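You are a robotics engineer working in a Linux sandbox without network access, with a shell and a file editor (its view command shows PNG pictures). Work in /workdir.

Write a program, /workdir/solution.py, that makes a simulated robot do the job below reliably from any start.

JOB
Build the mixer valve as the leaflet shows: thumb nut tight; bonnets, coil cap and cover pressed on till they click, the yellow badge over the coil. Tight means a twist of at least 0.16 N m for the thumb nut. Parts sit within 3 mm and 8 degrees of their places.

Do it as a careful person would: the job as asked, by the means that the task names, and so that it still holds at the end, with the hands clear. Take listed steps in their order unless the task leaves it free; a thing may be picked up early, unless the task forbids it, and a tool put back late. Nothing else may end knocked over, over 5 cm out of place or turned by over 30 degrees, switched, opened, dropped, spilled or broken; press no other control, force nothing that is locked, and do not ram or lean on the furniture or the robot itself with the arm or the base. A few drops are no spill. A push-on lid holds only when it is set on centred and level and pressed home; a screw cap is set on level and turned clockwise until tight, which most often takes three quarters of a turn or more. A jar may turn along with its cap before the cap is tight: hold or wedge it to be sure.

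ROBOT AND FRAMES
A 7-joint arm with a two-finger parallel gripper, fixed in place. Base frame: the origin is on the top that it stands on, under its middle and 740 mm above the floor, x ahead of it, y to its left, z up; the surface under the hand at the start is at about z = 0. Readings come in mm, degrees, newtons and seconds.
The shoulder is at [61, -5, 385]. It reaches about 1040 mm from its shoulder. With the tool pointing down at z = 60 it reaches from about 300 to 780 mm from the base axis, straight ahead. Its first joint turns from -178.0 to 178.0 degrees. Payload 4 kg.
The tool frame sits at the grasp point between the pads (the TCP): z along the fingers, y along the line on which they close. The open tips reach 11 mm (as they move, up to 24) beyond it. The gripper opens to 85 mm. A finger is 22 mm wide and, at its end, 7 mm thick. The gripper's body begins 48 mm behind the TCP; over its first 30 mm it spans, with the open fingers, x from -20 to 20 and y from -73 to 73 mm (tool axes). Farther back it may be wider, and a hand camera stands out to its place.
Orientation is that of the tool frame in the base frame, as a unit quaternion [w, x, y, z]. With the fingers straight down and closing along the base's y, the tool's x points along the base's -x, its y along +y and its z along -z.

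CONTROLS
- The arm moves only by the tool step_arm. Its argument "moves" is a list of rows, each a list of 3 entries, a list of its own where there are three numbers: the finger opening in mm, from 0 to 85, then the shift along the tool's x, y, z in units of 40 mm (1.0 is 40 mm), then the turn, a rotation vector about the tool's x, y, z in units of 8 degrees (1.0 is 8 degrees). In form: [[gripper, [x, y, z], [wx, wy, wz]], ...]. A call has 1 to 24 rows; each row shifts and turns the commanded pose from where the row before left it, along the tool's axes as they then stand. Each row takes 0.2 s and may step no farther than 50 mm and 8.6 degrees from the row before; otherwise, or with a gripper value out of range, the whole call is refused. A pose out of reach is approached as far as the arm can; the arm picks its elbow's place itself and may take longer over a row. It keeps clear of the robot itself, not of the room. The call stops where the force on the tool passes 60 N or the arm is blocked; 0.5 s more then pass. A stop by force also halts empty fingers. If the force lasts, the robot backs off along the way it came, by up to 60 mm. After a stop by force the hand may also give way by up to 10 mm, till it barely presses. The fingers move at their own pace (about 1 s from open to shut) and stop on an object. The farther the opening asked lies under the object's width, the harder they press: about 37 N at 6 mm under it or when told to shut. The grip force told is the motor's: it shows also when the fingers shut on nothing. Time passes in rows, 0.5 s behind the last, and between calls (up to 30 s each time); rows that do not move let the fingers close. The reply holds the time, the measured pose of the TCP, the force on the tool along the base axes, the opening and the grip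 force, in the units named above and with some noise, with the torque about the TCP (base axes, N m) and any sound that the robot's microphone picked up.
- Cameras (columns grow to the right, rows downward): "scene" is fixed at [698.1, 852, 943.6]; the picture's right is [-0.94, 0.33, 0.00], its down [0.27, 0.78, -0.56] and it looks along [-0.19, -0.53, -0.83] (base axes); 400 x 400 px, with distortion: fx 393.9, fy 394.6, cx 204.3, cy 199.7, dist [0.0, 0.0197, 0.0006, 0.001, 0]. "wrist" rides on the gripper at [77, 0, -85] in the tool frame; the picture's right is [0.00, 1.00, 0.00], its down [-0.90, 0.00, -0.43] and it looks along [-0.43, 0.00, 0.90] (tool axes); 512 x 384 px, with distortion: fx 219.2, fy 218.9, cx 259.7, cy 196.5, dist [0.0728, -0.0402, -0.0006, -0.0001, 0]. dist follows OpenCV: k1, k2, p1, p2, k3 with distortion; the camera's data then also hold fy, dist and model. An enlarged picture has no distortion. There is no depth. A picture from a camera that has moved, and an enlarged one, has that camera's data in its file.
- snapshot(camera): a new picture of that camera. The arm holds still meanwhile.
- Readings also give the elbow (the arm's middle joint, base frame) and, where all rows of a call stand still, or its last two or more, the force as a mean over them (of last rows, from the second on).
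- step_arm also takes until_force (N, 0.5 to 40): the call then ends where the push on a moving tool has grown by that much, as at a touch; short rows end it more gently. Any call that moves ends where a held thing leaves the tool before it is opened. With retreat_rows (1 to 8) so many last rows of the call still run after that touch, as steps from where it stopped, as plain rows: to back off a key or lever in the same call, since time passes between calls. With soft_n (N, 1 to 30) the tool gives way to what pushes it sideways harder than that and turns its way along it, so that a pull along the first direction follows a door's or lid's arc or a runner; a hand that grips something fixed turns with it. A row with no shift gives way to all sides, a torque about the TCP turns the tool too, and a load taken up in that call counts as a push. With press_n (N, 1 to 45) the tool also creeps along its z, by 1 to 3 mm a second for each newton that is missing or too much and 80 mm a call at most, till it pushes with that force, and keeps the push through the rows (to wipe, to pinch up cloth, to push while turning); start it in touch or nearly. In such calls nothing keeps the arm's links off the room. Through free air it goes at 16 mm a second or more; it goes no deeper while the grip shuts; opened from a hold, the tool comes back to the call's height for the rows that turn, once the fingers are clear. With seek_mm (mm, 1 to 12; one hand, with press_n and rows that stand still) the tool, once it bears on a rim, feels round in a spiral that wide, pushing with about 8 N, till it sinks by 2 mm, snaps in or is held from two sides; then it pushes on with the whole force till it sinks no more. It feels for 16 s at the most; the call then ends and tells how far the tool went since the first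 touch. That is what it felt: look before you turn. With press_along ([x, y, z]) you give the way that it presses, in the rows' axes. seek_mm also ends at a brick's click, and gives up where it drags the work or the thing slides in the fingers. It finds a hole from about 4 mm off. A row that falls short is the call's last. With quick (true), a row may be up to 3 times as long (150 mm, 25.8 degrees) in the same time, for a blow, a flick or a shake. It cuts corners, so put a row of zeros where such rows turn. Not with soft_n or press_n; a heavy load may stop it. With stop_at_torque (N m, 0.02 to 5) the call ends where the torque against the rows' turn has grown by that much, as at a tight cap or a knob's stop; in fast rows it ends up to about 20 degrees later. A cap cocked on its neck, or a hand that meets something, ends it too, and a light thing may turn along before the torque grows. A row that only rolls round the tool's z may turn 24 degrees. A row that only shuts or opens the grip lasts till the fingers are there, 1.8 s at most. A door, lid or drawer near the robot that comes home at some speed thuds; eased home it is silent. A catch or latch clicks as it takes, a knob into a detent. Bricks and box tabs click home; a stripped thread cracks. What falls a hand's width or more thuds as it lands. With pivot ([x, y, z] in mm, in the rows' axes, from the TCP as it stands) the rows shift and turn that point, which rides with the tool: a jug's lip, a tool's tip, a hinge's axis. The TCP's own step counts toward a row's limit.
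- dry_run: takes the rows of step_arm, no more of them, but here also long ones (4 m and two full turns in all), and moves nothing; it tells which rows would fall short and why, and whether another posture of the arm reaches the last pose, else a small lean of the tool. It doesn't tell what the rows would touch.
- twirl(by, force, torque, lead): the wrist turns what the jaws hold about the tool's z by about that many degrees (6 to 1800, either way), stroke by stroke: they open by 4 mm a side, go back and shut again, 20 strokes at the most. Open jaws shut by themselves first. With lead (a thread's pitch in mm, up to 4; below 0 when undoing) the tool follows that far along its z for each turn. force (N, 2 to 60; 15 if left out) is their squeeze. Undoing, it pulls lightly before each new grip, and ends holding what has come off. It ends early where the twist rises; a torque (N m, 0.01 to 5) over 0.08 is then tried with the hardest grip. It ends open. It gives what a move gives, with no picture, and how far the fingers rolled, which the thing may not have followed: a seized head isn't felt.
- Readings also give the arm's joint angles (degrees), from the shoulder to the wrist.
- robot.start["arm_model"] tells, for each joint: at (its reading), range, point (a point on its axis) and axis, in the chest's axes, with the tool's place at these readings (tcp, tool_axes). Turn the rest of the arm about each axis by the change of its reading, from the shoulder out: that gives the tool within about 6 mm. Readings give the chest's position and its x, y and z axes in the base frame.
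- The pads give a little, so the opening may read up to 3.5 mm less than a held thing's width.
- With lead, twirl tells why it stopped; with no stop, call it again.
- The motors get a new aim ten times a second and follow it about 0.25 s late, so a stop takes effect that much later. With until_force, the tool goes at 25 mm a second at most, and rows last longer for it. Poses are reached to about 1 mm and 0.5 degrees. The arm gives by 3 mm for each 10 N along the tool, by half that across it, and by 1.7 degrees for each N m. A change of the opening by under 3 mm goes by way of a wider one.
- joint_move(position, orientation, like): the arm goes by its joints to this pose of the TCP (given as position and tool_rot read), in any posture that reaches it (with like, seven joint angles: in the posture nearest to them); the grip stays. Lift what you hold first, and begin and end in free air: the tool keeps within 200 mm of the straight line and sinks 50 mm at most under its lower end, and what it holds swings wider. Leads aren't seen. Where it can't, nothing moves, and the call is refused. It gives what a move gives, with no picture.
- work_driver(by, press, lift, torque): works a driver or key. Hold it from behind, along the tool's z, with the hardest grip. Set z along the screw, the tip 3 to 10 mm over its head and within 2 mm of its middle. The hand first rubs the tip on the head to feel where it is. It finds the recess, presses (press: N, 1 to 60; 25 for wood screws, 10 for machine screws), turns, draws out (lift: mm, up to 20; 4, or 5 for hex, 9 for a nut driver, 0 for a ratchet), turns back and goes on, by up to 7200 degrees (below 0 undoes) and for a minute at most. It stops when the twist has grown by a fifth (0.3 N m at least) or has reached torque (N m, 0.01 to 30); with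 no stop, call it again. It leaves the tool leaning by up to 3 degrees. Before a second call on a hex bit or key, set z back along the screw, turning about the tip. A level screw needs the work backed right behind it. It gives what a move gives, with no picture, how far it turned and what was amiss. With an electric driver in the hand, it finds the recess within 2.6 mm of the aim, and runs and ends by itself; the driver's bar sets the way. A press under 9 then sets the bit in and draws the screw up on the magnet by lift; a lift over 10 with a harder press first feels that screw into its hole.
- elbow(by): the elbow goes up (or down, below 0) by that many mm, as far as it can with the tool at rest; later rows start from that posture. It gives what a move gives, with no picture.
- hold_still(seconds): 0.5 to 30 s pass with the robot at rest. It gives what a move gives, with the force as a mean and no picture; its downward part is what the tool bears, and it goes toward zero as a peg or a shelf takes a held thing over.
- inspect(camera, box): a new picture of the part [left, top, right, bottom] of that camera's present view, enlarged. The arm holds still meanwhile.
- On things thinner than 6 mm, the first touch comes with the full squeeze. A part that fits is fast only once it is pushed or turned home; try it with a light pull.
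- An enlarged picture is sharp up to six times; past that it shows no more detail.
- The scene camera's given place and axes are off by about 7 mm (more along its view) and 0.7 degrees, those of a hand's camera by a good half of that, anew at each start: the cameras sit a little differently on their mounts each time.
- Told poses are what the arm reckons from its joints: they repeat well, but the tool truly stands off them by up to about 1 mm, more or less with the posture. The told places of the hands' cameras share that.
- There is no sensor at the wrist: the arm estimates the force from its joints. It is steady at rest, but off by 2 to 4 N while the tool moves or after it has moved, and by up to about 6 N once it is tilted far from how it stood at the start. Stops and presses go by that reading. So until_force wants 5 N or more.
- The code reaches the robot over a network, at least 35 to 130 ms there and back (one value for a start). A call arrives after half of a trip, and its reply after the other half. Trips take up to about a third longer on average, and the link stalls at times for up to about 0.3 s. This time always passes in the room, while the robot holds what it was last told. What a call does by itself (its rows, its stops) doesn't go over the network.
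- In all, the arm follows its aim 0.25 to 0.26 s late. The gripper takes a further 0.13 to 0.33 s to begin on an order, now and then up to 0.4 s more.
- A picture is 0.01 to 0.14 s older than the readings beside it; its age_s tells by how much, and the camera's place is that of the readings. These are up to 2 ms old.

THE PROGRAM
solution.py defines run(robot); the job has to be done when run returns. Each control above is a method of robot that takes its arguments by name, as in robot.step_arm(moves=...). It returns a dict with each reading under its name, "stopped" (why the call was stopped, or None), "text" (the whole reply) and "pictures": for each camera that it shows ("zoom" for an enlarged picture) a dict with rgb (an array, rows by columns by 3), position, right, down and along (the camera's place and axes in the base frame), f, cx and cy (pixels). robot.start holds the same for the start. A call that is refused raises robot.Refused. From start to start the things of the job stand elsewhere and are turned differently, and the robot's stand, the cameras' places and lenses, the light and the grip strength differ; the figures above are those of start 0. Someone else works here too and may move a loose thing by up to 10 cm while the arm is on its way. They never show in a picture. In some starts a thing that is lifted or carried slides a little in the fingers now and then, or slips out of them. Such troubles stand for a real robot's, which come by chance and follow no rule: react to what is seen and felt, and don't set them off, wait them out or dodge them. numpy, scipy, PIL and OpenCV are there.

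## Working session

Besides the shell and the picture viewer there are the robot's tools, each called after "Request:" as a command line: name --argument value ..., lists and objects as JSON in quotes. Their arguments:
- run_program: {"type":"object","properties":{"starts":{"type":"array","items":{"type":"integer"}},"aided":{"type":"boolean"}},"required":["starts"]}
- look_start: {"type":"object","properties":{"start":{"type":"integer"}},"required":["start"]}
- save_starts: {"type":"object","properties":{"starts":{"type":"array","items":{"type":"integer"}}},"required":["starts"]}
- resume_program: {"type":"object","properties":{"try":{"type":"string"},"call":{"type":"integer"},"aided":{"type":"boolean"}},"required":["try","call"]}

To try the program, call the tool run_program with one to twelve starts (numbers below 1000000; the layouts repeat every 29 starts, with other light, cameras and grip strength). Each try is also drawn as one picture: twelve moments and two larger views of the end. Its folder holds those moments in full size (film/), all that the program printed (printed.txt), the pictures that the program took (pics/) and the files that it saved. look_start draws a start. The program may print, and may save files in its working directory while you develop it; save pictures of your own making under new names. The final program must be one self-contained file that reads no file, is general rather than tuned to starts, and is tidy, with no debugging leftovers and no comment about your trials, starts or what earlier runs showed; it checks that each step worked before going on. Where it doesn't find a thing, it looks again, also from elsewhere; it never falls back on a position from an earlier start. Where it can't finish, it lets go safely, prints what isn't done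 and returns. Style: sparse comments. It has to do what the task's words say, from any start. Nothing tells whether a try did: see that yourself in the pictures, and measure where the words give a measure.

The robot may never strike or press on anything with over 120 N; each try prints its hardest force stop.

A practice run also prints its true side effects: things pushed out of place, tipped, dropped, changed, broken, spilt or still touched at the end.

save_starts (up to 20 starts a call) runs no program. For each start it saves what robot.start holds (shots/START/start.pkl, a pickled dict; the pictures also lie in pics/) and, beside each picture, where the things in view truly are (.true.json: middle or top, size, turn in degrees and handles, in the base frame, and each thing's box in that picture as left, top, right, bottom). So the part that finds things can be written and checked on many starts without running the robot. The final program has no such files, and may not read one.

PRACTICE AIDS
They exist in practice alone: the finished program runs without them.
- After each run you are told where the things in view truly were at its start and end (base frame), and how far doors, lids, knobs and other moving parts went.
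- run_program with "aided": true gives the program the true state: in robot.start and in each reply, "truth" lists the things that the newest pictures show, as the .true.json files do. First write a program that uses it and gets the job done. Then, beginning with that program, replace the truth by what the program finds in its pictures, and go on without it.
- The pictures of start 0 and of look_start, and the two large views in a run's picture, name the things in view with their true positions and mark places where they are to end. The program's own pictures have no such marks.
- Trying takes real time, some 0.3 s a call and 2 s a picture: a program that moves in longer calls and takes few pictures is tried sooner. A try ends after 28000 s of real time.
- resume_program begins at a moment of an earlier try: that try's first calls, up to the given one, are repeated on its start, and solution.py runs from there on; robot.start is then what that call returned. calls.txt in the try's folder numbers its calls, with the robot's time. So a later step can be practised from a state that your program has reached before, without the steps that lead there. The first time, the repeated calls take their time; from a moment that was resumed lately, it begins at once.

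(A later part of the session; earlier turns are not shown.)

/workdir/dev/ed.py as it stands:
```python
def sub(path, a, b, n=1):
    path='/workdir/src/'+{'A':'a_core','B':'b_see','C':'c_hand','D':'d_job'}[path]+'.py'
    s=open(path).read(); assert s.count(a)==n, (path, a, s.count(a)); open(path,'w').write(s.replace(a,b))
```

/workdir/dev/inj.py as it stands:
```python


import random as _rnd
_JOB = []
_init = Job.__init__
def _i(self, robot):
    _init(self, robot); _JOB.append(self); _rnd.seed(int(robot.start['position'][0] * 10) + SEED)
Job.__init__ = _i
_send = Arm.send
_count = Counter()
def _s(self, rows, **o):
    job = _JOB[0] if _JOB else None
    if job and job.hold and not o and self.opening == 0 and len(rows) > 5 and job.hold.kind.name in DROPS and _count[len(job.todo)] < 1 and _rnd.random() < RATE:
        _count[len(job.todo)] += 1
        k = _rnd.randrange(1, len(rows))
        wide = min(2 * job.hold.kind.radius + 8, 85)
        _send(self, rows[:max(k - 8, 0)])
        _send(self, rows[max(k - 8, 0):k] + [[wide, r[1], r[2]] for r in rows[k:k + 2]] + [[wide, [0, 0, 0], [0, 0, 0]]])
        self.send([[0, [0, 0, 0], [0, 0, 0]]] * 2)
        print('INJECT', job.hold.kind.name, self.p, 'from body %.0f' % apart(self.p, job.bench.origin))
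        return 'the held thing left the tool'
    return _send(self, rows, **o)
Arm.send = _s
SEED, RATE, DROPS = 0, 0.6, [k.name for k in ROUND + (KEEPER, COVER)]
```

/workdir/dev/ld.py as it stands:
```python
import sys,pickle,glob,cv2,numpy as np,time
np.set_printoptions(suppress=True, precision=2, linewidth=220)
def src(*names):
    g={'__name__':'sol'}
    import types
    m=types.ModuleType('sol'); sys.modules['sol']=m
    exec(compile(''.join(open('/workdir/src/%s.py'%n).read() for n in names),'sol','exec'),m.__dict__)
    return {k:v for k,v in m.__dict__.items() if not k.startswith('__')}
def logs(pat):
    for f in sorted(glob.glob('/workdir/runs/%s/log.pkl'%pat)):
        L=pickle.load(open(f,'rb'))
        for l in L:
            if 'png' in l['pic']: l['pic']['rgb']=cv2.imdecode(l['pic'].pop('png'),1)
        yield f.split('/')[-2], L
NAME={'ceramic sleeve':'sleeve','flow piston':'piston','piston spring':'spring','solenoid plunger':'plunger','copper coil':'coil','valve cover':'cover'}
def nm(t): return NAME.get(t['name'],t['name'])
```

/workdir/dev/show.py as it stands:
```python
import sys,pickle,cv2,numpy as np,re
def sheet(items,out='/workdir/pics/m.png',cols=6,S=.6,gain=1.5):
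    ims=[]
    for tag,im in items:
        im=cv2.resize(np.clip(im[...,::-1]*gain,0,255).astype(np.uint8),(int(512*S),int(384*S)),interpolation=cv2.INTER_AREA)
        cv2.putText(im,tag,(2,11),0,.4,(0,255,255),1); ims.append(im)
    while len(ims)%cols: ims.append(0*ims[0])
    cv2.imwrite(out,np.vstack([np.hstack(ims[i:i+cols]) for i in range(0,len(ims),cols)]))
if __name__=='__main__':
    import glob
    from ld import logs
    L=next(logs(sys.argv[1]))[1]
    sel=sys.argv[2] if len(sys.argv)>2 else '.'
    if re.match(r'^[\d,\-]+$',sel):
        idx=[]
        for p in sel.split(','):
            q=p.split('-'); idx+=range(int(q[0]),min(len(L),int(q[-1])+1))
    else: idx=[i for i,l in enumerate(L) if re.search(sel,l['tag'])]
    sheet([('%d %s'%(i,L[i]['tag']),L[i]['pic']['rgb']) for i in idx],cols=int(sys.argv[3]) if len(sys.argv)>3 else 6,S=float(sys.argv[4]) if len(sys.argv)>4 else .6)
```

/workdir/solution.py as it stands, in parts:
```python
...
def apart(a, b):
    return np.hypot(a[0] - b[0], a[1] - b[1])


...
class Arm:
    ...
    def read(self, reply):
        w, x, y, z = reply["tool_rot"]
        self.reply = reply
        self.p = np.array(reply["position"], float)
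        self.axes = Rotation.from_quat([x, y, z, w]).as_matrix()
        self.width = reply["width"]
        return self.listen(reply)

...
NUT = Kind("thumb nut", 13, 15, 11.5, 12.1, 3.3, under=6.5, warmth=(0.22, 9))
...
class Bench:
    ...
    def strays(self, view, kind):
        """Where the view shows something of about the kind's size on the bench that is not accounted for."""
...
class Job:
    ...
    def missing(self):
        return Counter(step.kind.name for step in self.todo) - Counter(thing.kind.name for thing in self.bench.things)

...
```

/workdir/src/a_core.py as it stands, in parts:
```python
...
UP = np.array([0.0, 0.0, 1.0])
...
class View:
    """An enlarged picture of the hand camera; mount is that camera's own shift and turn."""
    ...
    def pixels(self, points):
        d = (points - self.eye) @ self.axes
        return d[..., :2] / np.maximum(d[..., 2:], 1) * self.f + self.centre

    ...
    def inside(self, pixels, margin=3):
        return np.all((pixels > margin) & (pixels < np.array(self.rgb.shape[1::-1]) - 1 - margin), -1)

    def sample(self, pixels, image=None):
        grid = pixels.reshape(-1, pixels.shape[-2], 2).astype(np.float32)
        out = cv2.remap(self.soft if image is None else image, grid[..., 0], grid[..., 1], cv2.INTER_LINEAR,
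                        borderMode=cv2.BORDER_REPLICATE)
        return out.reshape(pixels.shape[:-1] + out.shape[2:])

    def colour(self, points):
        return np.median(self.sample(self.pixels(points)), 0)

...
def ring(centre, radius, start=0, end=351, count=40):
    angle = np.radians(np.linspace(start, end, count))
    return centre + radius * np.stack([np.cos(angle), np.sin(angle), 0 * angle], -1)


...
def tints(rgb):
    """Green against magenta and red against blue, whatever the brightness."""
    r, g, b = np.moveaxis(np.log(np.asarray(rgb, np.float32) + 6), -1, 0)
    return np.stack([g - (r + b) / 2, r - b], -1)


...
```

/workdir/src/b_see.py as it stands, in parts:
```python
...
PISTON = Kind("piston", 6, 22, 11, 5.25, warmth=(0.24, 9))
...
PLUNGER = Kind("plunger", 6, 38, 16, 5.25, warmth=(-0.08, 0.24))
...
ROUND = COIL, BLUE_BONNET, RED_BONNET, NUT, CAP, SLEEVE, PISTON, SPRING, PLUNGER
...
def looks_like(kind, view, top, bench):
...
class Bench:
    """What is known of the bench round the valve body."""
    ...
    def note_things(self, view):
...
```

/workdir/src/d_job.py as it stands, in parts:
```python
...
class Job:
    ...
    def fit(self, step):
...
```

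View /workdir/pics/m.png

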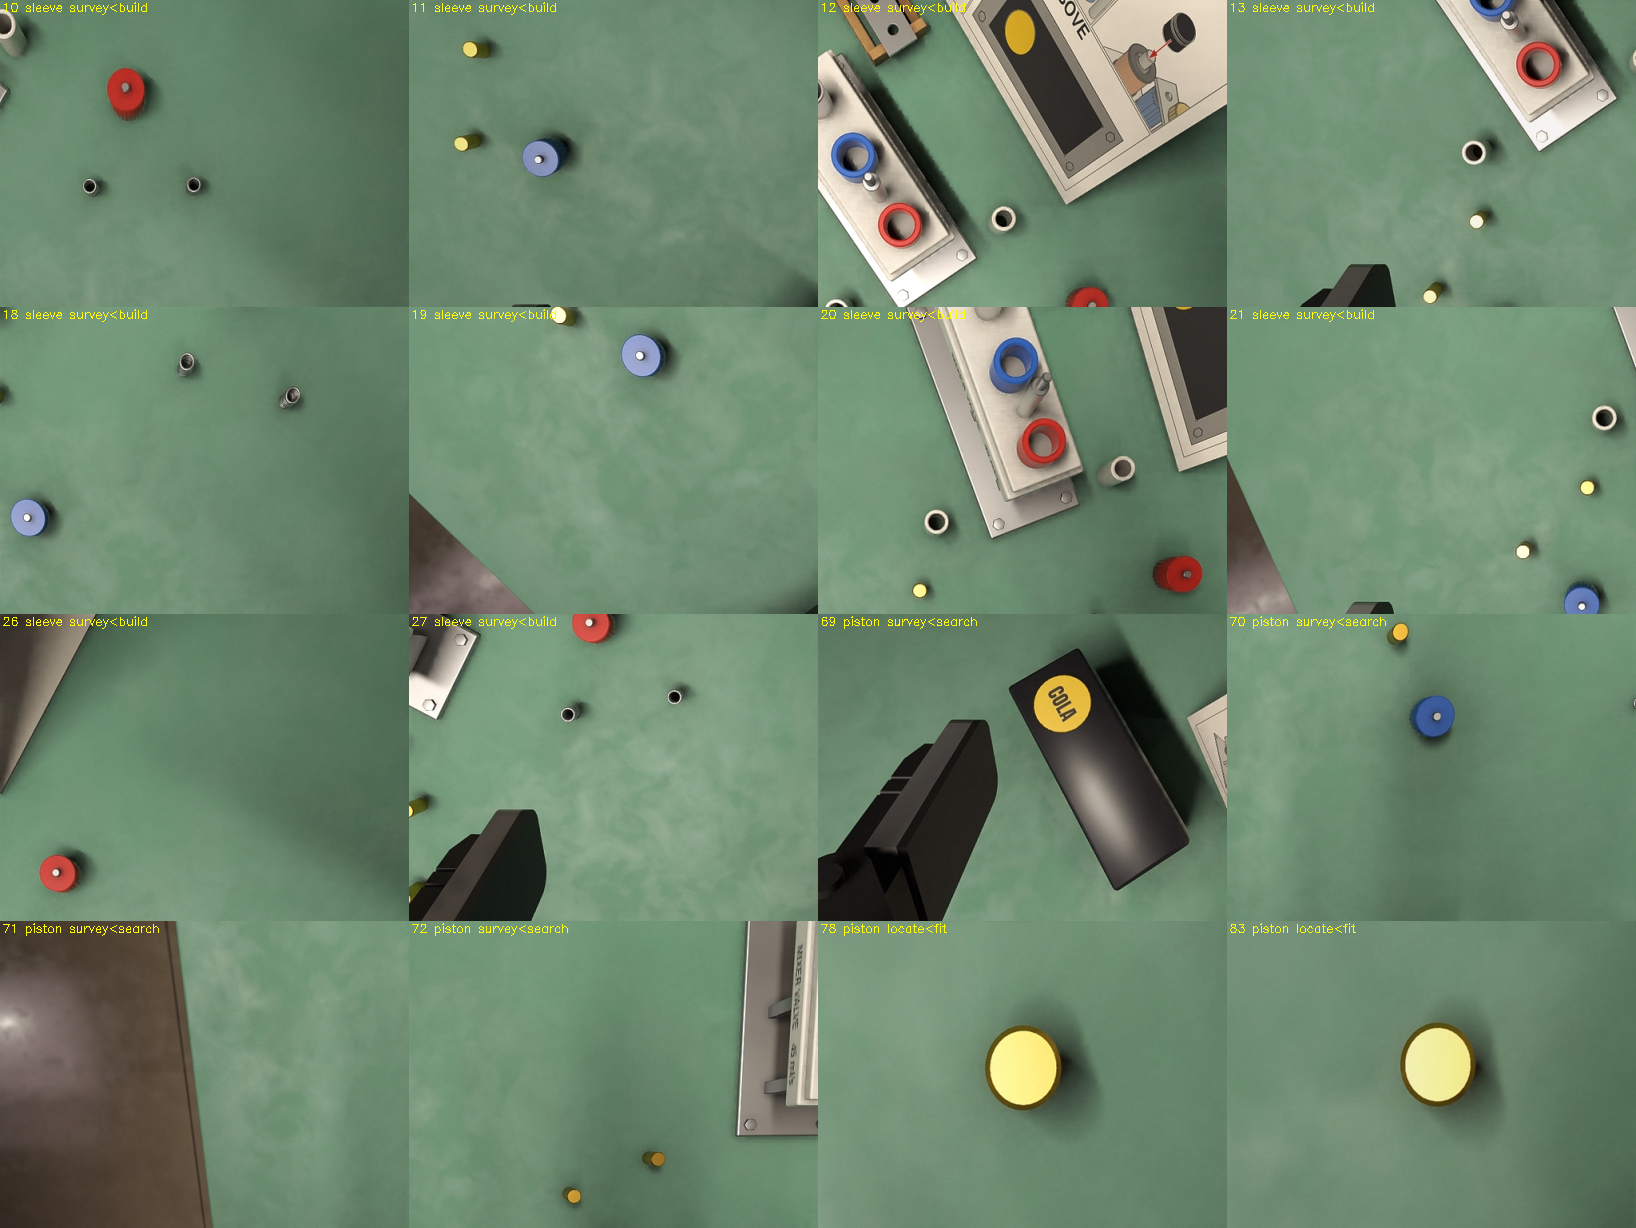

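```bash
cd /workdir/dev; cat > t15.py <<'E'
from ld import *
globals().update(src('a_core','b_see'))
rows=[]
for pat in '021*','024*','025*','01[5-9]*':
  for r,L in logs(pat):
    for i,l in enumerate(L):
        if not l['truth'] or not l['body'] or not ('survey' in l['tag'] or 'locate' in l['tag']): continue
        v=None
        for t in l['truth']:
            n=nm(t)
            if n in('piston','plunger'):
                k=PISTON if n=='piston' else PLUNGER
                m=np.array(t['middle'],float)
                if abs(m[2]-k.height/2)>1: continue
                v=v or View(l['pic'],l['mount'])
                top=m+k.height/2*UP
                if not v.inside(v.pixels(top[None]),14).all(): continue
                vals,share=fit(v,lambda x:[ring(np.array([x[0],x[1],top[2]]),5.25)],top[:2],[3,3],(2,1.2,.8))
                if share<.6: continue
                top[:2]=vals
                face=v.colour(ring(top,4.2)); 
                px=v.sample(v.pixels(np.vstack([ring(top-z*UP,rr) for z,rr in ((0.6,5.9),(3,6),(6,6))])),v.rgb).astype(float)
                rim=np.percentile(tints(px)[:,1]-l['body'][2][1],70)
                g,w=tints(face)-l['body'][2]
                rows.append((r,i,n,face,g,w,rim,looks_like(PISTON,v,top,l['body'][2]),looks_like(PLUNGER,v,top,l['body'][2])))
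pickle.dump(rows,open('t15.pkl','wb'))
for n in 'piston','plunger':
    R=[x for x in rows if x[2]==n]
    print(n,len(R),'as piston',sum(x[7] for x in R),'as plunger',sum(x[8] for x in R),'rim pct',np.percentile([x[6] for x in R],[0,1,5,50,95,99,100]),'warm',np.percentile([x[5] for x in R],[0,1,5,50,95,99,100]))
    for x in [x for x in R if not x[7 if n=='piston' else 8]][:22]: print('  ',x[0],x[1],x[3].round(),'%.2f %.2f rim %.2f'%x[4:7],x[7:])
E
time python t15.py
```

```text
Traceback (most recent call last):
  File "/workdir/dev/t15.py", line 13, in <module>
    m=np.array(t['middle'],float)
               ~^^^^^^^^^^
KeyError: 'middle'

real	0m0.510s
user	0m0.618s
sys	0m0.060s
```

```bash
cd /workdir/dev; python - <<'E'
from ld import *
r,L=next(logs('024_start61'))
print([t for t in L[11]['truth']][:2])
E
grep -n "truth\|t\[" t12.py | head
```

```text
[{'name': 'ceramic sleeve', 'centre': [465.0, -336.0, 16.0], 'size': [19.0, 19.0, 31.0], 'yaw': -173.0, 'tilt': 0, 'foot_top_z': [0.0, 31.0]}, {'name': 'flow piston', 'centre': [403.0, -86.0, 11.0], 'size': [12.0, 12.0, 22.0], 'yaw': 163.0, 'tilt': 0, 'foot_top_z': [0.0, 22.0]}]
9:    if s['truth']:
10:        T=min(s['truth'],key=lambda t:apart(t['centre'],s['near'])); k=K[nm(T)]
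```

```bash
cd /workdir/dev; sed -i "s/t\['middle'\]/t['centre']/" t15.py; time python t15.py
```

```text
piston 260 as piston 230 as plunger 30 rim pct [0.42 0.46 0.55 0.88 1.11 1.19 1.21] warm [0.07 0.12 0.18 0.74 1.28 1.37 1.42]
   021_start48 13 [239. 238. 221.] -0.14 0.23 rim 0.42 (np.False_, np.True_)
   021_start63 13 [227. 233. 209.] -0.16 0.24 rim 0.50 (np.False_, np.True_)
   021_start70 10 [236. 235. 203.] -0.14 0.20 rim 0.53 (np.False_, np.True_)
   021_start70 11 [243. 244. 221.] -0.16 0.15 rim 0.52 (np.False_, np.True_)
   021_start70 13 [240. 238. 224.] -0.18 0.12 rim 0.55 (np.False_, np.True_)
   024_start61 13 [232. 228. 207.] -0.19 0.15 rim 0.65 (np.False_, np.True_)
   024_start61 21 [236. 235. 203.] -0.16 0.18 rim 0.55 (np.False_, np.True_)
   024_start61 48 [240. 239. 231.] -0.21 0.07 rim 0.63 (np.False_, np.True_)
   024_start61 56 [239. 239. 215.] -0.17 0.14 rim 0.56 (np.False_, np.True_)
   024_start70 10 [236. 233. 203.] -0.15 0.20 rim 0.58 (np.False_, np.True_)
   024_start70 11 [244. 243. 222.] -0.16 0.15 rim 0.54 (np.False_, np.True_)
   024_start70 13 [240. 239. 223.] -0.17 0.13 rim 0.56 (np.False_, np.True_)
   025_start61 13 [233. 229. 206.] -0.19 0.15 rim 0.65 (np.False_, np.True_)
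   025_start61 21 [237. 236. 203.] -0.16 0.18 rim 0.56 (np.False_, np.True_)
   025_start61 51 [240. 239. 223.] -0.19 0.10 rim 0.63 (np.False_, np.True_)
   025_start61 59 [222. 217. 184.] -0.16 0.22 rim 0.62 (np.False_, np.True_)
   025_start70 10 [238. 238. 203.] -0.13 0.21 rim 0.51 (np.False_, np.True_)
   025_start70 11 [245. 244. 221.] -0.16 0.16 rim 0.62 (np.False_, np.True_)
   025_start70 13 [242. 240. 224.] -0.18 0.13 rim 0.58 (np.False_, np.True_)
   015_start1 11 [206. 209. 181.] -0.14 0.23 rim 0.58 (np.False_, np.True_)
   015_start1 13 [180. 181. 159.] -0.15 0.22 rim 0.59 (np.False_, np.True_)
   015_start1 33 [204. 207. 184.] -0.16 0.21 rim 0.49 (np.False_, np.True_)
plunger 142 as piston 0 as plunger 142 rim pct [0.05 0.05 0.06 0.09 0.13 0.14 0.14] warm [0.03 0.04 0.04 0.13 0.15 0.16 0.17]
real	0m8.516s
user	0m8.055s
sys	0m0.285s
```

```bash
cd /workdir/dev; cat > t16.py <<'E'
from ld import *
globals().update(src('a_core','b_see'))
K={k.name:k for k in ROUND}
rows=[]
for pat in '02[145]*','01[3-9]*':
  for r,L in logs(pat):
    for i,l in enumerate(L):
        if not l['truth'] or not l['body'] or not ('survey' in l['tag'] or 'locate' in l['tag']): continue
        v=View(l['pic'],l['mount'])
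        for t in l['truth']:
            k=K.get(nm(t))
            if not k or t['tilt']>3 or abs(t['foot_top_z'][0])>1: continue
            top=np.array([*t['centre'][:2],k.height],float)
            if not v.inside(v.pixels(ring(top,k.radius+3)),4).all(): continue
            vals,share=fit(v,lambda x:[ring(np.array([x[0],x[1],top[2]]),k.edge)],top[:2],[3,3],(2,1.2,.8))
            if share<.7: continue
            top[:2]=vals
            face=v.colour(ring(top,.8*k.edge))
            px=v.sample(v.pixels(np.vstack([ring(top-z*UP,k.radius) for z in (0.7,3,6)])),v.rgb).astype(float)
            rim=np.percentile(tints(px)[:,1]-l['body'][2][1],70)
            g,w=tints(face)-l['body'][2]
            rows.append((r,i,k.name,face,g,w,rim,[o.name for o in ROUND if abs(o.edge-k.edge)<.5 and looks_like(o,v,top,l['body'][2])]))
for n in K:
    R=[x for x in rows if x[2]==n]
    print(n,len(R),dict(Counter(tuple(x[7]) for x in R)),'rim',np.percentile([x[6] for x in R],[0,2,50,98,100]))
    for x in [x for x in R if n not in x[7]][:5]: print('    ',x[0],x[1],x[3].round(),'g %.2f w %.2f rim %.2f'%x[4:7],x[7])
E
time python t16.py
```

```text
coil 80 {('coil',): 80} rim [0.04 0.06 0.15 0.29 0.3 ]
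blue bonnet 105 {('blue bonnet',): 105} rim [-0.84 -0.74 -0.41 -0.25 -0.25]
red bonnet 45 {('red bonnet',): 45} rim [0.67 0.73 1.19 1.56 1.59]
thumb nut 142 {('thumb nut',): 138, (): 4} rim [0.46 0.51 0.78 1.14 1.18]
     024_start61 31 [254. 254. 228.] g -0.17 w 0.14 rim 0.69 []
     025_start61 31 [254. 254. 228.] g -0.17 w 0.14 rim 0.64 []
     025_start61 69 [254. 254. 227.] g -0.17 w 0.14 rim 0.63 []
     018_start61 31 [248. 245. 217.] g -0.17 w 0.16 rim 0.70 []
coil cap 61 {('coil cap',): 61} rim [0.03 0.04 0.08 0.13 0.13]
sleeve 213 {('sleeve',): 213} rim [0.13 0.13 0.18 0.22 0.22]
piston 292 {('piston',): 260, ('plunger',): 31, (): 1} rim [0.42 0.5  0.83 1.12 1.14]
     021_start48 13 [239. 238. 221.] g -0.14 w 0.23 rim 0.42 ['plunger']
     021_start63 13 [227. 233. 209.] g -0.16 w 0.24 rim 0.50 ['plunger']
     021_start70 10 [236. 235. 203.] g -0.14 w 0.20 rim 0.53 ['plunger']
     021_start70 11 [243. 244. 221.] g -0.16 w 0.15 rim 0.51 ['plunger']
     021_start70 13 [240. 238. 224.] g -0.18 w 0.12 rim 0.55 ['plunger']
spring 56 {('spring',): 50, ('plunger',): 6} rim [0.05 0.05 0.07 0.13 0.14]
     021_start63 18 [62. 64. 65.] g -0.21 w 0.12 rim 0.12 ['plunger']
     024_start61 18 [94. 94. 86.] g -0.18 w 0.11 rim 0.11 ['plunger']
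     025_start61 56 [91. 92. 83.] g -0.17 w 0.12 rim 0.11 ['plunger']
     014_start14 18 [88. 83. 72.] g -0.20 w 0.14 rim 0.12 ['plunger']
     016_start30 54 [87. 95. 94.] g -0.18 w 0.13 rim 0.13 ['plunger']
plunger 173 {('plunger',): 173} rim [0.05 0.05 0.09 0.13 0.13]
real	0m18.363s
user	0m18.039s
sys	0m0.252s
```

```bash
cd /workdir/dev; cp -r ../src ../src_old3; python - <<'E'
from ed import sub
sub('B','''    grey, glaring = green < -0.1 and -0.08 < warm < 0.3, face.min() > 235
''','''    # Glare can bleach a brass top, but not its flank.
    flank = view.pixels(np.vstack([ring(top - z * UP, kind.radius) for z in (0.7, 3, 6)]))
    brass = warm > 0.04 and np.percentile(tints(view.sample(flank, view.rgb))[:, 1], 70) > bench[1] + 0.3
    grey = green < -0.1 and -0.08 < warm < 0.3
''')
sub('B','CAP: grey and solid and not glaring,','CAP: grey and solid and not brass,')
sub('B','''            NUT: warm > 0.22 or glaring, PISTON: solid and face[0] > 1.08 * face[2] and warm > 0.24,
            PLUNGER: solid and grey and warm <= 0.24}[kind]''','''            NUT: brass, PISTON: solid and brass and face[0] > face[2], PLUNGER: solid and grey and not brass}[kind]''')
sub('D','''    def missing(self):
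        return Counter(step.kind.name for step in self.todo) - Counter(thing.kind.name for thing in self.bench.things)
''','''    def spare(self, kind):
        """How many more parts of the kind are on record than are needed."""
        return (sum(thing.kind.name == kind.name for thing in self.bench.things)
                - sum(step.kind is kind for step in self.todo))
''')
sub('D','''            if kind.name not in self.missing():
                return
''','''            if self.spare(kind) >= 0:
                return
''')
sub('D','''            spots = sorted((spot for view in views for spot in bench.strays(view, kind)), key=lambda spot: apart(spot, near))
''','''            spots = [thing.top for thing in bench.things if thing.kind.radius == kind.radius and self.spare(thing.kind) > 0]
            spots += sorted((p for view in views for p in bench.strays(view, kind)), key=lambda p: apart(p, near))
''')
sub('D','''                if kind.name in self.missing() and len(tried) < limit and all(apart(spot, other) > 15 for other in tried):''',
'''                if self.spare(kind) < 0 and len(tried) < limit and all(apart(spot, other) > 15 for other in tried):''')
sub('D','''        if kind.name in self.missing():
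            raise''','''        if self.spare(kind) < 0:
            raise''')
sub('D','''            if self.missing():
''','''            if any(self.spare(step.kind) < 0 for step in self.todo):
''')
sub('D','''            spots = [thing.top for thing in bench.things if thing.kind.radius == kind.radius and self.spare(thing.kind) > 0]
''','''            spots = [thing.top for thing in bench.things
                     if thing.kind.radius == kind.radius and self.spare(thing.kind) > 0]
''')
sub('A','from collections import Counter\n','')
E
sed -i '1a from collections import Counter' t16.py; python t16.py; grep -n "missing\|Counter" ../src/*.py dbg.py inj.py top.py top3.py; cd ..; ./mk; awk 'length>120{print FILENAME": "FNR": "length}' solution.py; python -m pyflakes solution.py 2>&1 | head
```

```text
coil 80 {('coil',): 80} rim [0.04 0.06 0.15 0.29 0.3 ]
blue bonnet 105 {('blue bonnet',): 105} rim [-0.84 -0.74 -0.41 -0.25 -0.25]
red bonnet 45 {('red bonnet',): 45} rim [0.67 0.73 1.19 1.56 1.59]
thumb nut 142 {('thumb nut',): 142} rim [0.46 0.51 0.78 1.14 1.18]
coil cap 61 {('coil cap',): 61} rim [0.03 0.04 0.08 0.13 0.13]
sleeve 213 {('sleeve',): 213} rim [0.13 0.13 0.18 0.22 0.22]
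piston 292 {('piston',): 292} rim [0.42 0.5  0.83 1.12 1.14]
spring 56 {('spring',): 50, ('plunger',): 6} rim [0.05 0.05 0.07 0.13 0.14]
     021_start63 18 [62. 64. 65.] g -0.21 w 0.12 rim 0.12 ['plunger']
     024_start61 18 [94. 94. 86.] g -0.18 w 0.11 rim 0.11 ['plunger']
     025_start61 56 [91. 92. 83.] g -0.17 w 0.12 rim 0.11 ['plunger']
     014_start14 18 [88. 83. 72.] g -0.20 w 0.14 rim 0.12 ['plunger']
     016_start30 54 [87. 95. 94.] g -0.18 w 0.13 rim 0.13 ['plunger']
plunger 173 {('plunger',): 173} rim [0.05 0.05 0.09 0.13 0.13]
inj.py:10:_count = Counter()
python3.13: No module named pyflakes
```

```bash
cd /workdir/dev; sed -i '1i from collections import Counter' inj.py; cat > t17.py <<'E'
from ld import *
globals().update(src('a_core','b_see'))
n=bad=0
for r,L in list(logs('024*'))+list(logs('021_start6[2-6]')):
    bl=[l['blocks'] for l in L if l['body']][-1]
    truth=[]
    for i,l in enumerate(L):
        if 'survey<build' not in l['tag']: continue
        truth+=l['truth']
    for i,l in enumerate(L[:26]):
        if 'survey<build' not in l['tag']: continue
        b=Bench(*l['body']); b.leaflet=[list(x) for x in bl if x[3]==214]
        for t in b.note_things(View(l['pic'],l['mount'])):
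            n+=1
            if not any(nm(T)==t.kind.name and apart(T['centre'],t.top)<8 for T in truth):
                bad+=1; print(r,i,t.kind.name,t.top,round(t.score,2),[nm(T) for T in truth if apart(T['centre'],t.top)<25][:1])
print(n,bad)
E
time python t17.py; cd ..; ./mk dev/dbg.py
```

```text
024_start61 18 plunger [ 286.46 -329.79   38.  ] 0.71 ['spring']
021_start63 12 coil cap [565.68  50.86  15.  ] 0.65 ['sleeve']
021_start63 18 plunger [433.   -52.13  38.  ] 0.63 ['spring']
021_start63 21 spring [389.59 150.46  19.  ] 0.69 ['sleeve']
021_start65 20 plunger [440.28 111.58  38.  ] 0.7 ['sleeve']
021_start65 20 plunger [475.15  85.24  38.  ] 0.65 ['spring']
259 6
real	2m43.198s
user	2m40.483s
sys	0m2.279s
```

Request:
run_program --starts '[72,73,74,75,78,79,80,81,82,84,85,86]' --aided true

```text
start 72: the program ran to its end; ended at 761 s after 424 calls; force stops 0; side effects: none; picture: runs/026_start72/film.png
truly, at the start (base frame, mm): ceramic sleeve middle [434.0, 139.0, 16.0], turned -165.0 degrees; flow piston middle [412.0, 232.0, 11.0], turned -158.0 degrees; piston spring middle [433.0, -39.0, 10.0], turned -102.0 degrees; ceramic sleeve middle [507.0, 61.0, 16.0], turned -122.0 degrees; flow piston middle [538.0, 86.0, 11.0], turned -160.0 degrees; piston spring middle [505.0, -49.0, 10.0], turned -153.0 degrees; keeper strip middle [758.0, 227.0, 16.0], turned -168.0 degrees; solenoid plunger middle [627.0, 302.0, 19.0], turned -164.0 degrees; copper coil middle [648.0, 499.0, 14.0], turned -102.0 degrees; blue bonnet middle [479.0, -9.0, 16.0], turned -125.0 degrees; red bonnet middle [351.0, -59.0, 16.0], turned -103.0 degrees; thumb nut middle [672.0, 325.0, 8.0], turned -135.0 degrees; coil cap middle [723.0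, 414.0, 8.0], turned -130.0 degrees; valve cover middle [834.0, 381.0, 41.0], turned -138.0 degrees
truly, at the end (base frame, mm): valve cover middle [576.0, 202.0, 107.0], turned -135.0 degrees; keeper rest middle [756.0, 231.0, 7.0], turned -168.0 degrees; leaflet middle [860.0, 96.0, 133.0], turned -133.0 degrees
coil: it slipped out of the fingers
The mixer valve is built.

start 73: the program ran to its end; ended at 654 s after 373 calls; force stops 0; side effects: none; picture: runs/026_start73/film.png
truly, at the start (base frame, mm): ceramic sleeve middle [458.0, 195.0, 16.0], turned -134.0 degrees; flow piston middle [434.0, 80.0, 11.0], turned -164.0 degrees; piston spring middle [449.0, -34.0, 10.0], turned -138.0 degrees; ceramic sleeve middle [514.0, 243.0, 16.0], turned -142.0 degrees; flow piston middle [549.0, 103.0, 11.0], turned -163.0 degrees; piston spring middle [486.0, 8.0, 10.0], turned -150.0 degrees; keeper strip middle [721.0, 285.0, 16.0], turned -147.0 degrees; solenoid plunger middle [571.0, 333.0, 19.0], turned -161.0 degrees; copper coil middle [713.0, 424.0, 14.0], turned -165.0 degrees; blue bonnet middle [364.0, 129.0, 16.0], turned -148.0 degrees; red bonnet middle [268.0, 48.0, 16.0], turned -169.0 degrees; thumb nut middle [613.0, 371.0, 8.0], turned -161.0 degrees; coil cap middle [624.0, 441.0, 8.0], turned -140.0 degrees; valve cover middle [825.0, 408.0, 41.0], turned -142.0 degrees; leaflet middle [727.0, 15.0, 133.0], turned -123.0 degrees; keeper rest middle [721.0, 285.0, 7.0], turned -147.0 degrees
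truly, at the end (base frame, mm): valve cover middle [576.0, 202.0, 107.0], turned -135.0 degrees; leaflet middle [727.0, 15.0, 133.0], turned -123.0 degrees; keeper rest middle [721.0, 285.0, 7.0], turned -147.0 degrees
The mixer valve is built.

start 74: the program ran to its end; ended at 703 s after 394 calls; force stops 0; side effects: none; picture: runs/026_start74/film.png
truly, at the start (base frame, mm): ceramic sleeve middle [405.0, 264.0, 16.0], turned -169.0 degrees; flow piston middle [381.0, 148.0, 11.0], turned -110.0 degrees; piston spring middle [346.0, 178.0, 10.0], turned -113.0 degrees; ceramic sleeve middle [474.0, 128.0, 16.0], turned -130.0 degrees; flow piston middle [455.0, 192.0, 11.0], turned -130.0 degrees; piston spring middle [361.0, 10.0, 10.0], turned -99.0 degrees; keeper strip middle [694.0, 317.0, 16.0], turned -125.0 degrees; solenoid plunger middle [527.0, 363.0, 19.0], turned -118.0 degrees; copper coil middle [606.0, 499.0, 14.0], turned -125.0 degrees; blue bonnet middle [452.0, 39.0, 16.0], turned -115.0 degrees; red bonnet middle [510.0, -36.0, 16.0], turned -105.0 degrees; thumb nut middle [578.0, 352.0, 8.0], turned -147.0 degrees; coil cap middle [707.0, 545.0, 8.0], turned -116.0 degrees; valve cover middle [849.0, 397.0, 41.0], turned -130.0 degrees; leaflet middle [787.0, 112.0, 133.0], turned -136.0 degrees
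truly, at the end (base frame, mm): valve cover middle [576.0, 202.0, 107.0], turned -135.0 degrees; leaflet middle [787.0, 112.0, 133.0], turned -136.0 degrees; keeper rest middle [666.0, 340.0, 7.0], turned -101.0 degrees
cover: stopped in row 18: the held thing left the tool; the commanded pose is now the measured one
The mixer valve is built.

start 75: the program ran to its end; ended at 677 s after 370 calls; force stops 0; side effects: none; picture: runs/026_start75/film.png
truly, at the start (base frame, mm): ceramic sleeve middle [522.0, 243.0, 16.0], turned -165.0 degrees; flow piston middle [414.0, 245.0, 11.0], turned -131.0 degrees; piston spring middle [410.0, -27.0, 10.0], turned -102.0 degrees; ceramic sleeve middle [399.0, 168.0, 16.0], turned -130.0 degrees; flow piston middle [447.0, 40.0, 11.0], turned -110.0 degrees; piston spring middle [394.0, 65.0, 10.0], turned -106.0 degrees; keeper strip middle [686.0, 314.0, 16.0], turned -135.0 degrees; solenoid plunger middle [666.0, 220.0, 19.0], turned -157.0 degrees; copper coil middle [718.0, 434.0, 14.0], turned -137.0 degrees; blue bonnet middle [346.0, 144.0, 16.0], turned -156.0 degrees; red bonnet middle [303.0, -8.0, 16.0], turned -98.0 degrees; thumb nut middle [520.0, 346.0, 8.0], turned -110.0 degrees; coil cap middle [756.0, 478.0, 8.0], turned -139.0 degrees; valve cover middle [828.0, 397.0, 41.0], turned -149.0 degrees; leaflet middle [724.0, 27.0, 133.0], turned -118.0 degrees
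truly, at the end (base frame, mm): valve cover middle [576.0, 202.0, 107.0], turned -135.0 degrees; leaflet middle [724.0, 27.0, 133.0], turned -118.0 degrees; keeper rest middle [686.0, 314.0, 7.0], turned -135.0 degrees
The mixer valve is built.

start 78: the program ran to its end; ended at 705 s after 388 calls; force stops 0; side effects: none; picture: runs/026_start78/film.png
truly, at the start (base frame, mm): ceramic sleeve middle [420.0, 256.0, 16.0], turned -169.0 degrees; flow piston middle [375.0, 200.0, 11.0], turned -115.0 degrees; piston spring middle [386.0, -11.0, 10.0], turned -173.0 degrees; ceramic sleeve middle [529.0, 224.0, 16.0], turned -156.0 degrees; flow piston middle [546.0, 104.0, 11.0], turned -157.0 degrees; piston spring middle [351.0, 122.0, 10.0], turned -151.0 degrees; keeper strip middle [710.0, 298.0, 16.0], turned -126.0 degrees; solenoid plunger middle [581.0, 457.0, 19.0], turned -169.0 degrees; copper coil middle [618.0, 409.0, 14.0], turned -106.0 degrees; blue bonnet middle [317.0, 80.0, 16.0], turned -161.0 degrees; red bonnet middle [459.0, -121.0, 16.0], turned -158.0 degrees; thumb nut middle [605.0, 329.0, 8.0], turned -125.0 degrees; coil cap middle [652.0, 526.0, 8.0], turned -170.0 degrees; valve cover middle [873.0, 409.0, 41.0], turned -116.0 degrees; leaflet middle [658.0, 32.0, 133.0], turned -137.0 degrees; keeper rest middle [710.0, 298.0, 7.0], turned -126.0 degrees
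truly, at the end (base frame, mm): valve cover middle [576.0, 202.0, 107.0], turned -135.0 degrees; leaflet middle [658.0, 32.0, 133.0], turned -137.0 degrees; keeper rest middle [710.0, 298.0, 7.0], turned -126.0 degrees
The mixer valve is built.

start 79: the program ran to its end; ended at 678 s after 382 calls; force stops 0; side effects: none; picture: runs/026_start79/film.png
truly, at the start (base frame, mm): ceramic sleeve middle [431.0, 212.0, 16.0], turned -166.0 degrees; piston spring middle [340.0, 167.0, 10.0], turned -151.0 degrees; ceramic sleeve middle [511.0, 103.0, 16.0], turned -136.0 degrees; flow piston middle [366.0, 129.0, 11.0], turned -122.0 degrees; piston spring middle [387.0, 96.0, 10.0], turned -102.0 degrees; keeper strip middle [556.0, 303.0, 16.0], turned -129.0 degrees; solenoid plunger middle [643.0, 421.0, 19.0], turned -164.0 degrees; copper coil middle [589.0, 404.0, 14.0], turned -150.0 degrees; blue bonnet middle [321.0, 53.0, 16.0], turned -120.0 degrees; red bonnet middle [337.0, -20.0, 16.0], turned -146.0 degrees; thumb nut middle [701.0, 231.0, 8.0], turned -139.0 degrees; coil cap middle [721.0, 448.0, 8.0], turned -107.0 degrees; valve cover middle [882.0, 323.0, 41.0], turned -148.0 degrees
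truly, at the end (base frame, mm): valve cover middle [576.0, 202.0, 107.0], turned -135.0 degrees; leaflet middle [724.0, 0.0, 133.0], turned -151.0 degrees; keeper rest middle [556.0, 303.0, 7.0], turned -129.0 degrees
piston: it has moved
The mixer valve is built.

start 80: the program ran to its end; ended at 684 s after 369 calls; force stops 0; side effects: none; picture: runs/026_start80/film.png
truly, at the start (base frame, mm): ceramic sleeve middle [606.0, 146.0, 16.0], turned -142.0 degrees; flow piston middle [341.0, 169.0, 11.0], turned -103.0 degrees; piston spring middle [454.0, 147.0, 10.0], turned -157.0 degrees; ceramic sleeve middle [484.0, 51.0, 16.0], turned -132.0 degrees; flow piston middle [391.0, 152.0, 11.0], turned -121.0 degrees; piston spring middle [471.0, -58.0, 10.0], turned -135.0 degrees; keeper strip middle [728.0, 318.0, 16.0], turned -150.0 degrees; solenoid plunger middle [662.0, 361.0, 19.0], turned -140.0 degrees; copper coil middle [708.0, 435.0, 14.0], turned -114.0 degrees; blue bonnet middle [285.0, 82.0, 16.0], turned -135.0 degrees; red bonnet middle [403.0, -45.0, 16.0], turned -162.0 degrees; thumb nut middle [618.0, 330.0, 8.0], turned -106.0 degrees; coil cap middle [625.0, 452.0, 8.0], turned -145.0 degrees; valve cover middle [890.0, 382.0, 41.0], turned -172.0 degrees; keeper rest middle [728.0, 318.0, 7.0], turned -150.0 degrees; leaflet middle [786.0, 19.0, 133.0], turned -121.0 degrees
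truly, at the end (base frame, mm): valve cover middle [576.0, 202.0, 107.0], turned -135.0 degrees; leaflet middle [786.0, 19.0, 133.0], turned -121.0 degrees; keeper rest middle [728.0, 318.0, 7.0], turned -150.0 degrees
The mixer valve is built.

start 81: the program ran to its end; ended at 677 s after 368 calls; force stops 0; side effects: none; picture: runs/026_start81/film.png
truly, at the start (base frame, mm): ceramic sleeve middle [503.0, 245.0, 16.0], turned -128.0 degrees; flow piston middle [505.0, 60.0, 11.0], turned -138.0 degrees; piston spring middle [393.0, 96.0, 10.0], turned -144.0 degrees; ceramic sleeve middle [434.0, 119.0, 16.0], turned -100.0 degrees; flow piston middle [428.0, 171.0, 11.0], turned -97.0 degrees; piston spring middle [492.0, -18.0, 10.0], turned -131.0 degrees; keeper strip middle [726.0, 301.0, 16.0], turned -144.0 degrees; solenoid plunger middle [644.0, 377.0, 19.0], turned -106.0 degrees; copper coil middle [603.0, 433.0, 14.0], turned -111.0 degrees; blue bonnet middle [294.0, 81.0, 16.0], turned -104.0 degrees; red bonnet middle [320.0, 20.0, 16.0], turned -131.0 degrees; thumb nut middle [580.0, 290.0, 8.0], turned -142.0 degrees; coil cap middle [722.0, 425.0, 8.0], turned -134.0 degrees; valve cover middle [826.0, 417.0, 41.0], turned -136.0 degrees; leaflet middle [791.0, 51.0, 133.0], turned -120.0 degrees
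truly, at the end (base frame, mm): valve cover middle [576.0, 202.0, 107.0], turned -135.0 degrees; leaflet middle [791.0, 51.0, 133.0], turned -120.0 degrees; keeper rest middle [727.0, 299.0, 7.0], turned -144.0 degrees
The mixer valve is built.

start 82: the program ran to its end; ended at 671 s after 377 calls; force stops 0; side effects: none; picture: runs/026_start82/film.png
truly, at the start (base frame, mm): ceramic sleeve middle [390.0, 215.0, 16.0], turned -133.0 degrees; flow piston middle [351.0, 121.0, 11.0], turned -111.0 degrees; piston spring middle [332.0, 143.0, 10.0], turned -134.0 degrees; ceramic sleeve middle [504.0, 73.0, 16.0], turned -120.0 degrees; flow piston middle [386.0, 95.0, 11.0], turned -113.0 degrees; piston spring middle [485.0, 41.0, 10.0], turned -131.0 degrees; keeper strip middle [712.0, 301.0, 16.0], turned -141.0 degrees; solenoid plunger middle [535.0, 374.0, 19.0], turned -128.0 degrees; copper coil middle [586.0, 422.0, 14.0], turned -160.0 degrees; blue bonnet middle [289.0, 50.0, 16.0], turned -107.0 degrees; red bonnet middle [501.0, -65.0, 16.0], turned -149.0 degrees; thumb nut middle [635.0, 327.0, 8.0], turned -115.0 degrees; coil cap middle [763.0, 456.0, 8.0], turned -133.0 degrees; valve cover middle [840.0, 400.0, 41.0], turned -129.0 degrees
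truly, at the end (base frame, mm): valve cover middle [576.0, 202.0, 107.0], turned -135.0 degrees; leaflet middle [774.0, 38.0, 133.0], turned -153.0 degrees; keeper rest middle [712.0, 301.0, 7.0], turned -141.0 degrees
The mixer valve is built.

start 84: the program ran to its end; ended at 709 s after 391 calls; force stops 0; side effects: none; picture: runs/026_start84/film.png
truly, at the start (base frame, mm): ceramic sleeve middle [460.0, 41.0, 16.0], turned -164.0 degrees; flow piston middle [410.0, 186.0, 11.0], turned -129.0 degrees; piston spring middle [364.0, 163.0, 10.0], turned -121.0 degrees; ceramic sleeve middle [407.0, 134.0, 16.0], turned -121.0 degrees; flow piston middle [517.0, -33.0, 11.0], turned -128.0 degrees; piston spring middle [533.0, 50.0, 10.0], turned -102.0 degrees; keeper strip middle [561.0, 292.0, 16.0], turned -134.0 degrees; solenoid plunger middle [726.0, 257.0, 19.0], turned -156.0 degrees; copper coil middle [610.0, 397.0, 14.0], turned -151.0 degrees; blue bonnet middle [337.0, 123.0, 16.0], turned -131.0 degrees; red bonnet middle [447.0, -75.0, 16.0], turned -136.0 degrees; thumb nut middle [484.0, 338.0, 8.0], turned -129.0 degrees; coil cap middle [720.0, 429.0, 8.0], turned -122.0 degrees; valve cover middle [830.0, 401.0, 41.0], turned -134.0 degrees
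truly, at the end (base frame, mm): valve cover middle [576.0, 202.0, 107.0], turned -135.0 degrees; keeper rest middle [562.0, 293.0, 7.0], turned -134.0 degrees; leaflet middle [827.0, 92.0, 133.0], turned -125.0 degrees
The mixer valve is built.

start 85: the program ran to its end; ended at 700 s after 401 calls; force stops 0; side effects: none; picture: runs/026_start85/film.png
truly, at the start (base frame, mm): ceramic sleeve middle [564.0, 102.0, 16.0], turned -153.0 degrees; flow piston middle [366.0, 230.0, 11.0], turned -100.0 degrees; piston spring middle [338.0, 136.0, 10.0], turned -125.0 degrees; ceramic sleeve middle [446.0, 167.0, 16.0], turned -150.0 degrees; flow piston middle [513.0, 54.0, 11.0], turned -103.0 degrees; piston spring middle [471.0, 136.0, 10.0], turned -128.0 degrees; keeper strip middle [687.0, 201.0, 16.0], turned -126.0 degrees; solenoid plunger middle [700.0, 355.0, 19.0], turned -172.0 degrees; copper coil middle [629.0, 468.0, 14.0], turned -173.0 degrees; blue bonnet middle [410.0, 85.0, 16.0], turned -106.0 degrees; red bonnet middle [408.0, -36.0, 16.0], turned -160.0 degrees; thumb nut middle [528.0, 268.0, 8.0], turned -164.0 degrees; coil cap middle [755.0, 319.0, 8.0], turned -156.0 degrees; valve cover middle [836.0, 296.0, 41.0], turned -128.0 degrees; leaflet middle [704.0, -55.0, 133.0], turned -127.0 degrees
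truly, at the end (base frame, mm): valve cover middle [576.0, 202.0, 107.0], turned -135.0 degrees; keeper rest middle [688.0, 201.0, 7.0], turned -126.0 degrees; leaflet middle [704.0, -55.0, 133.0], turned -127.0 degrees
spring: it has moved
The mixer valve is built.

start 86: the program ran to its end; ended at 704 s after 378 calls; force stops 0; side effects: none; picture: runs/026_start86/film.png
truly, at the start (base frame, mm): ceramic sleeve middle [406.0, 275.0, 16.0], turned -112.0 degrees; flow piston middle [519.0, 67.0, 11.0], turned -162.0 degrees; piston spring middle [357.0, 131.0, 10.0], turned -150.0 degrees; ceramic sleeve middle [430.0, 131.0, 16.0], turned -122.0 degrees; flow piston middle [414.0, 71.0, 11.0], turned -162.0 degrees; piston spring middle [342.0, 84.0, 10.0], turned -124.0 degrees; keeper strip middle [740.0, 284.0, 16.0], turned -140.0 degrees; solenoid plunger middle [646.0, 424.0, 19.0], turned -147.0 degrees; copper coil middle [546.0, 419.0, 14.0], turned -162.0 degrees; blue bonnet middle [336.0, 210.0, 16.0], turned -118.0 degrees; red bonnet middle [401.0, -51.0, 16.0], turned -165.0 degrees; thumb nut middle [622.0, 355.0, 8.0], turned -120.0 degrees; coil cap middle [595.0, 458.0, 8.0], turned -163.0 degrees; valve cover middle [864.0, 429.0, 41.0], turned -139.0 degrees; leaflet middle [677.0, -51.0, 133.0], turned -148.0 degrees
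truly, at the end (base frame, mm): valve cover middle [576.0, 202.0, 107.0], turned -135.0 degrees; leaflet middle [677.0, -51.0, 133.0], turned -148.0 degrees; keeper rest middle [741.0, 282.0, 7.0], turned -140.0 degrees
sleeve: it is not where it was
The mixer valve is built.
```

```bash
cd /workdir; grep -A30 "identify cover" runs/026_start74/out.txt | cut -c1-185; cd dev; python - <<'E'
from ld import *
import show
r,L=next(logs('026_start74'))
last=None
for i,l in enumerate(L):
    for t in l['truth'] or []:
        if t['name']=='keeper rest' and (t['centre'],t['yaw'])!=last: last=(t['centre'],t['yaw']); print(i,l['tag'],l['t'],last,t['size'])
idx=[i for i,l in enumerate(L) if l['tag'].startswith('cover')]
show.sheet([('%d %s'%(i,L[i]['tag']),L[i]['pic']['rgb']) for i in idx],cols=5,S=.6,gain=1.3)
E
```

```text
#348 p84 t620 identify cover [848.8 396.6  40.5]  0.5 -> <cover [849.1 396.2  40.5] yaw 51 tilt 0 s 0.89> | [851.4 401.6 202.2] [23. 44.] w 85.0   J 
#357 p86 t632 pick <cover [849.1 396.2  40.5] yaw 51 tilt 0 s 0.89> cover ->  | [840.9 386.5 100.9] [24. 40.] w 58.1 foot 30.4  J [ 11  82 -35  37  15  32  33]
#359 p86 t636 put_on cover -> EXC | [657.9 255.6 218.9] [24. 40.] w 0.0 foot 148.5  J 
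cover: stopped in row 18: the held thing left the tool; the commanded pose is now the measured one
#361 p86 t639 free_hand cover ->  | [657.2 256.2 248.4] [24. 40.] w 70.0   J 
#367 p88 t647 identify cover [691.6 297.9  50. ]  0.5 ->  | [640.8 274.1 189.7] [-0. 13.] w 85.0   J 
#370 p89 t660 identify cover [737.3 310.9  40.5]  0.4 -> <cover [737.6 310.3  40.5] yaw 100 tilt 0 s 0.85> | [740.6 286.8 208.1] [75. 30.] w 85.0   J 
#379 p91 t671 pick <cover [737.6 310.3  40.5] yaw 100 tilt 0 s 0.85> cover ->  | [742.2 281.   95.8] [77. 30.] w 58.1 foot 29.3  J [  4  86 -48  21  18  76  87]
#386 p92 t683 sink [555.3 180.4  66.5] 68.4 -> False | [554.5 180.  139.6] [25. 30.] w 58.1 foot 72.9  J 
#387 p92 t692 press 8 ->  | [552.7 177.7 129.7] [25. 29.] w 58.1   J 
#388 p92 t694 press 17 8 ->  | [553.9 178.3 128.3] [25. 28.] w 58.1   J 
#389 p92 t696 press 24 8 ->  | [554.4 178.6 127.9] [25. 28.] w 58.1   J 
#391 p92 t700 put_on cover ->  | [552.4 177.1 178.3] [25. 29.] w 84.0  heard: snap J 
#394 p93 t703 sits cover -> True | [527.3 152.7 289.9] [27.  7.] w 84.0  heard: snap J 
The mixer valve is built.
0 sleeve find_body<build 11.6 ([694.0, 317.0, 7.0], -125.0) [74.0, 50.0, 14.0]
86 cover search<locate 641.8 ([661.0, 334.0, 7.0], -101.0) [74.0, 50.0, 14.0]
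90 cover pick<fit 670.7 ([666.0, 340.0, 7.0], -101.0) [74.0, 50.0, 14.0]
```

View /workdir/pics/m.png

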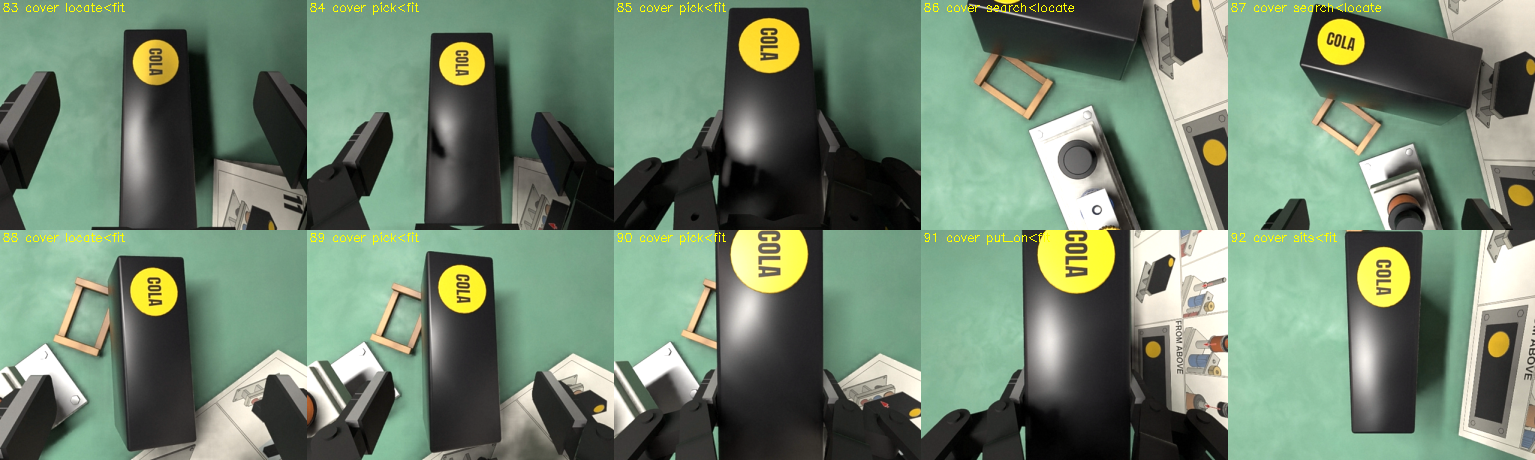

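```bash
cd /workdir; ./mk; python - <<'E'
import ast,re,collections
s=open('solution.py').read(); t=ast.parse(s)
words=collections.Counter(re.findall(r'[A-Za-z_]\w*',s))
defs=set()
for n in ast.walk(t):
    if isinstance(n,(ast.FunctionDef,ast.ClassDef)): defs.add(n.name)
    elif isinstance(n,ast.Name) and isinstance(n.ctx,ast.Store): defs.add(n.id)
    elif isinstance(n,ast.Attribute) and isinstance(n.ctx,ast.Store): defs.add(n.attr)
    elif isinstance(n,ast.alias): defs.add(n.asname or n.name)
print('used once:',[d for d in defs if words[d]<2])
for f in ast.walk(t):
    if isinstance(f,ast.FunctionDef):
        st={n.id for n in ast.walk(f) if isinstance(n,ast.Name) and isinstance(n.ctx,ast.Store)}|{a.arg for a in f.args.args}
        ld={n.id for n in ast.walk(f) if isinstance(n,ast.Name) and isinstance(n.ctx,ast.Load)}
        u=st-ld-{'_','self'}
        if u: print(f.name,u)
print(len(s.splitlines()),'lines; longest',max(map(len,s.splitlines())))
E
grep -nE "truth|open\(|pickle|print\(|#" solution.py; cp solution.py dev/final_1.py
```

```text
used once: []
1384 lines; longest 120
19:# The valve body, along its axis from the blue seat, and its heights.
469:    # Glare can bleach a brass top, but not its flank.
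874:    # Looking
1009:    # Moving
1062:    # Taking parts
1240:    # Fitting parts
1346:                print(f"{step.kind.name}: {trouble}")
1381:        print("The mixer valve is built.")
1384:        print(f"Stopped: {trouble}. Not done: " + ", ".join(step.kind.name for step in job.todo))
```

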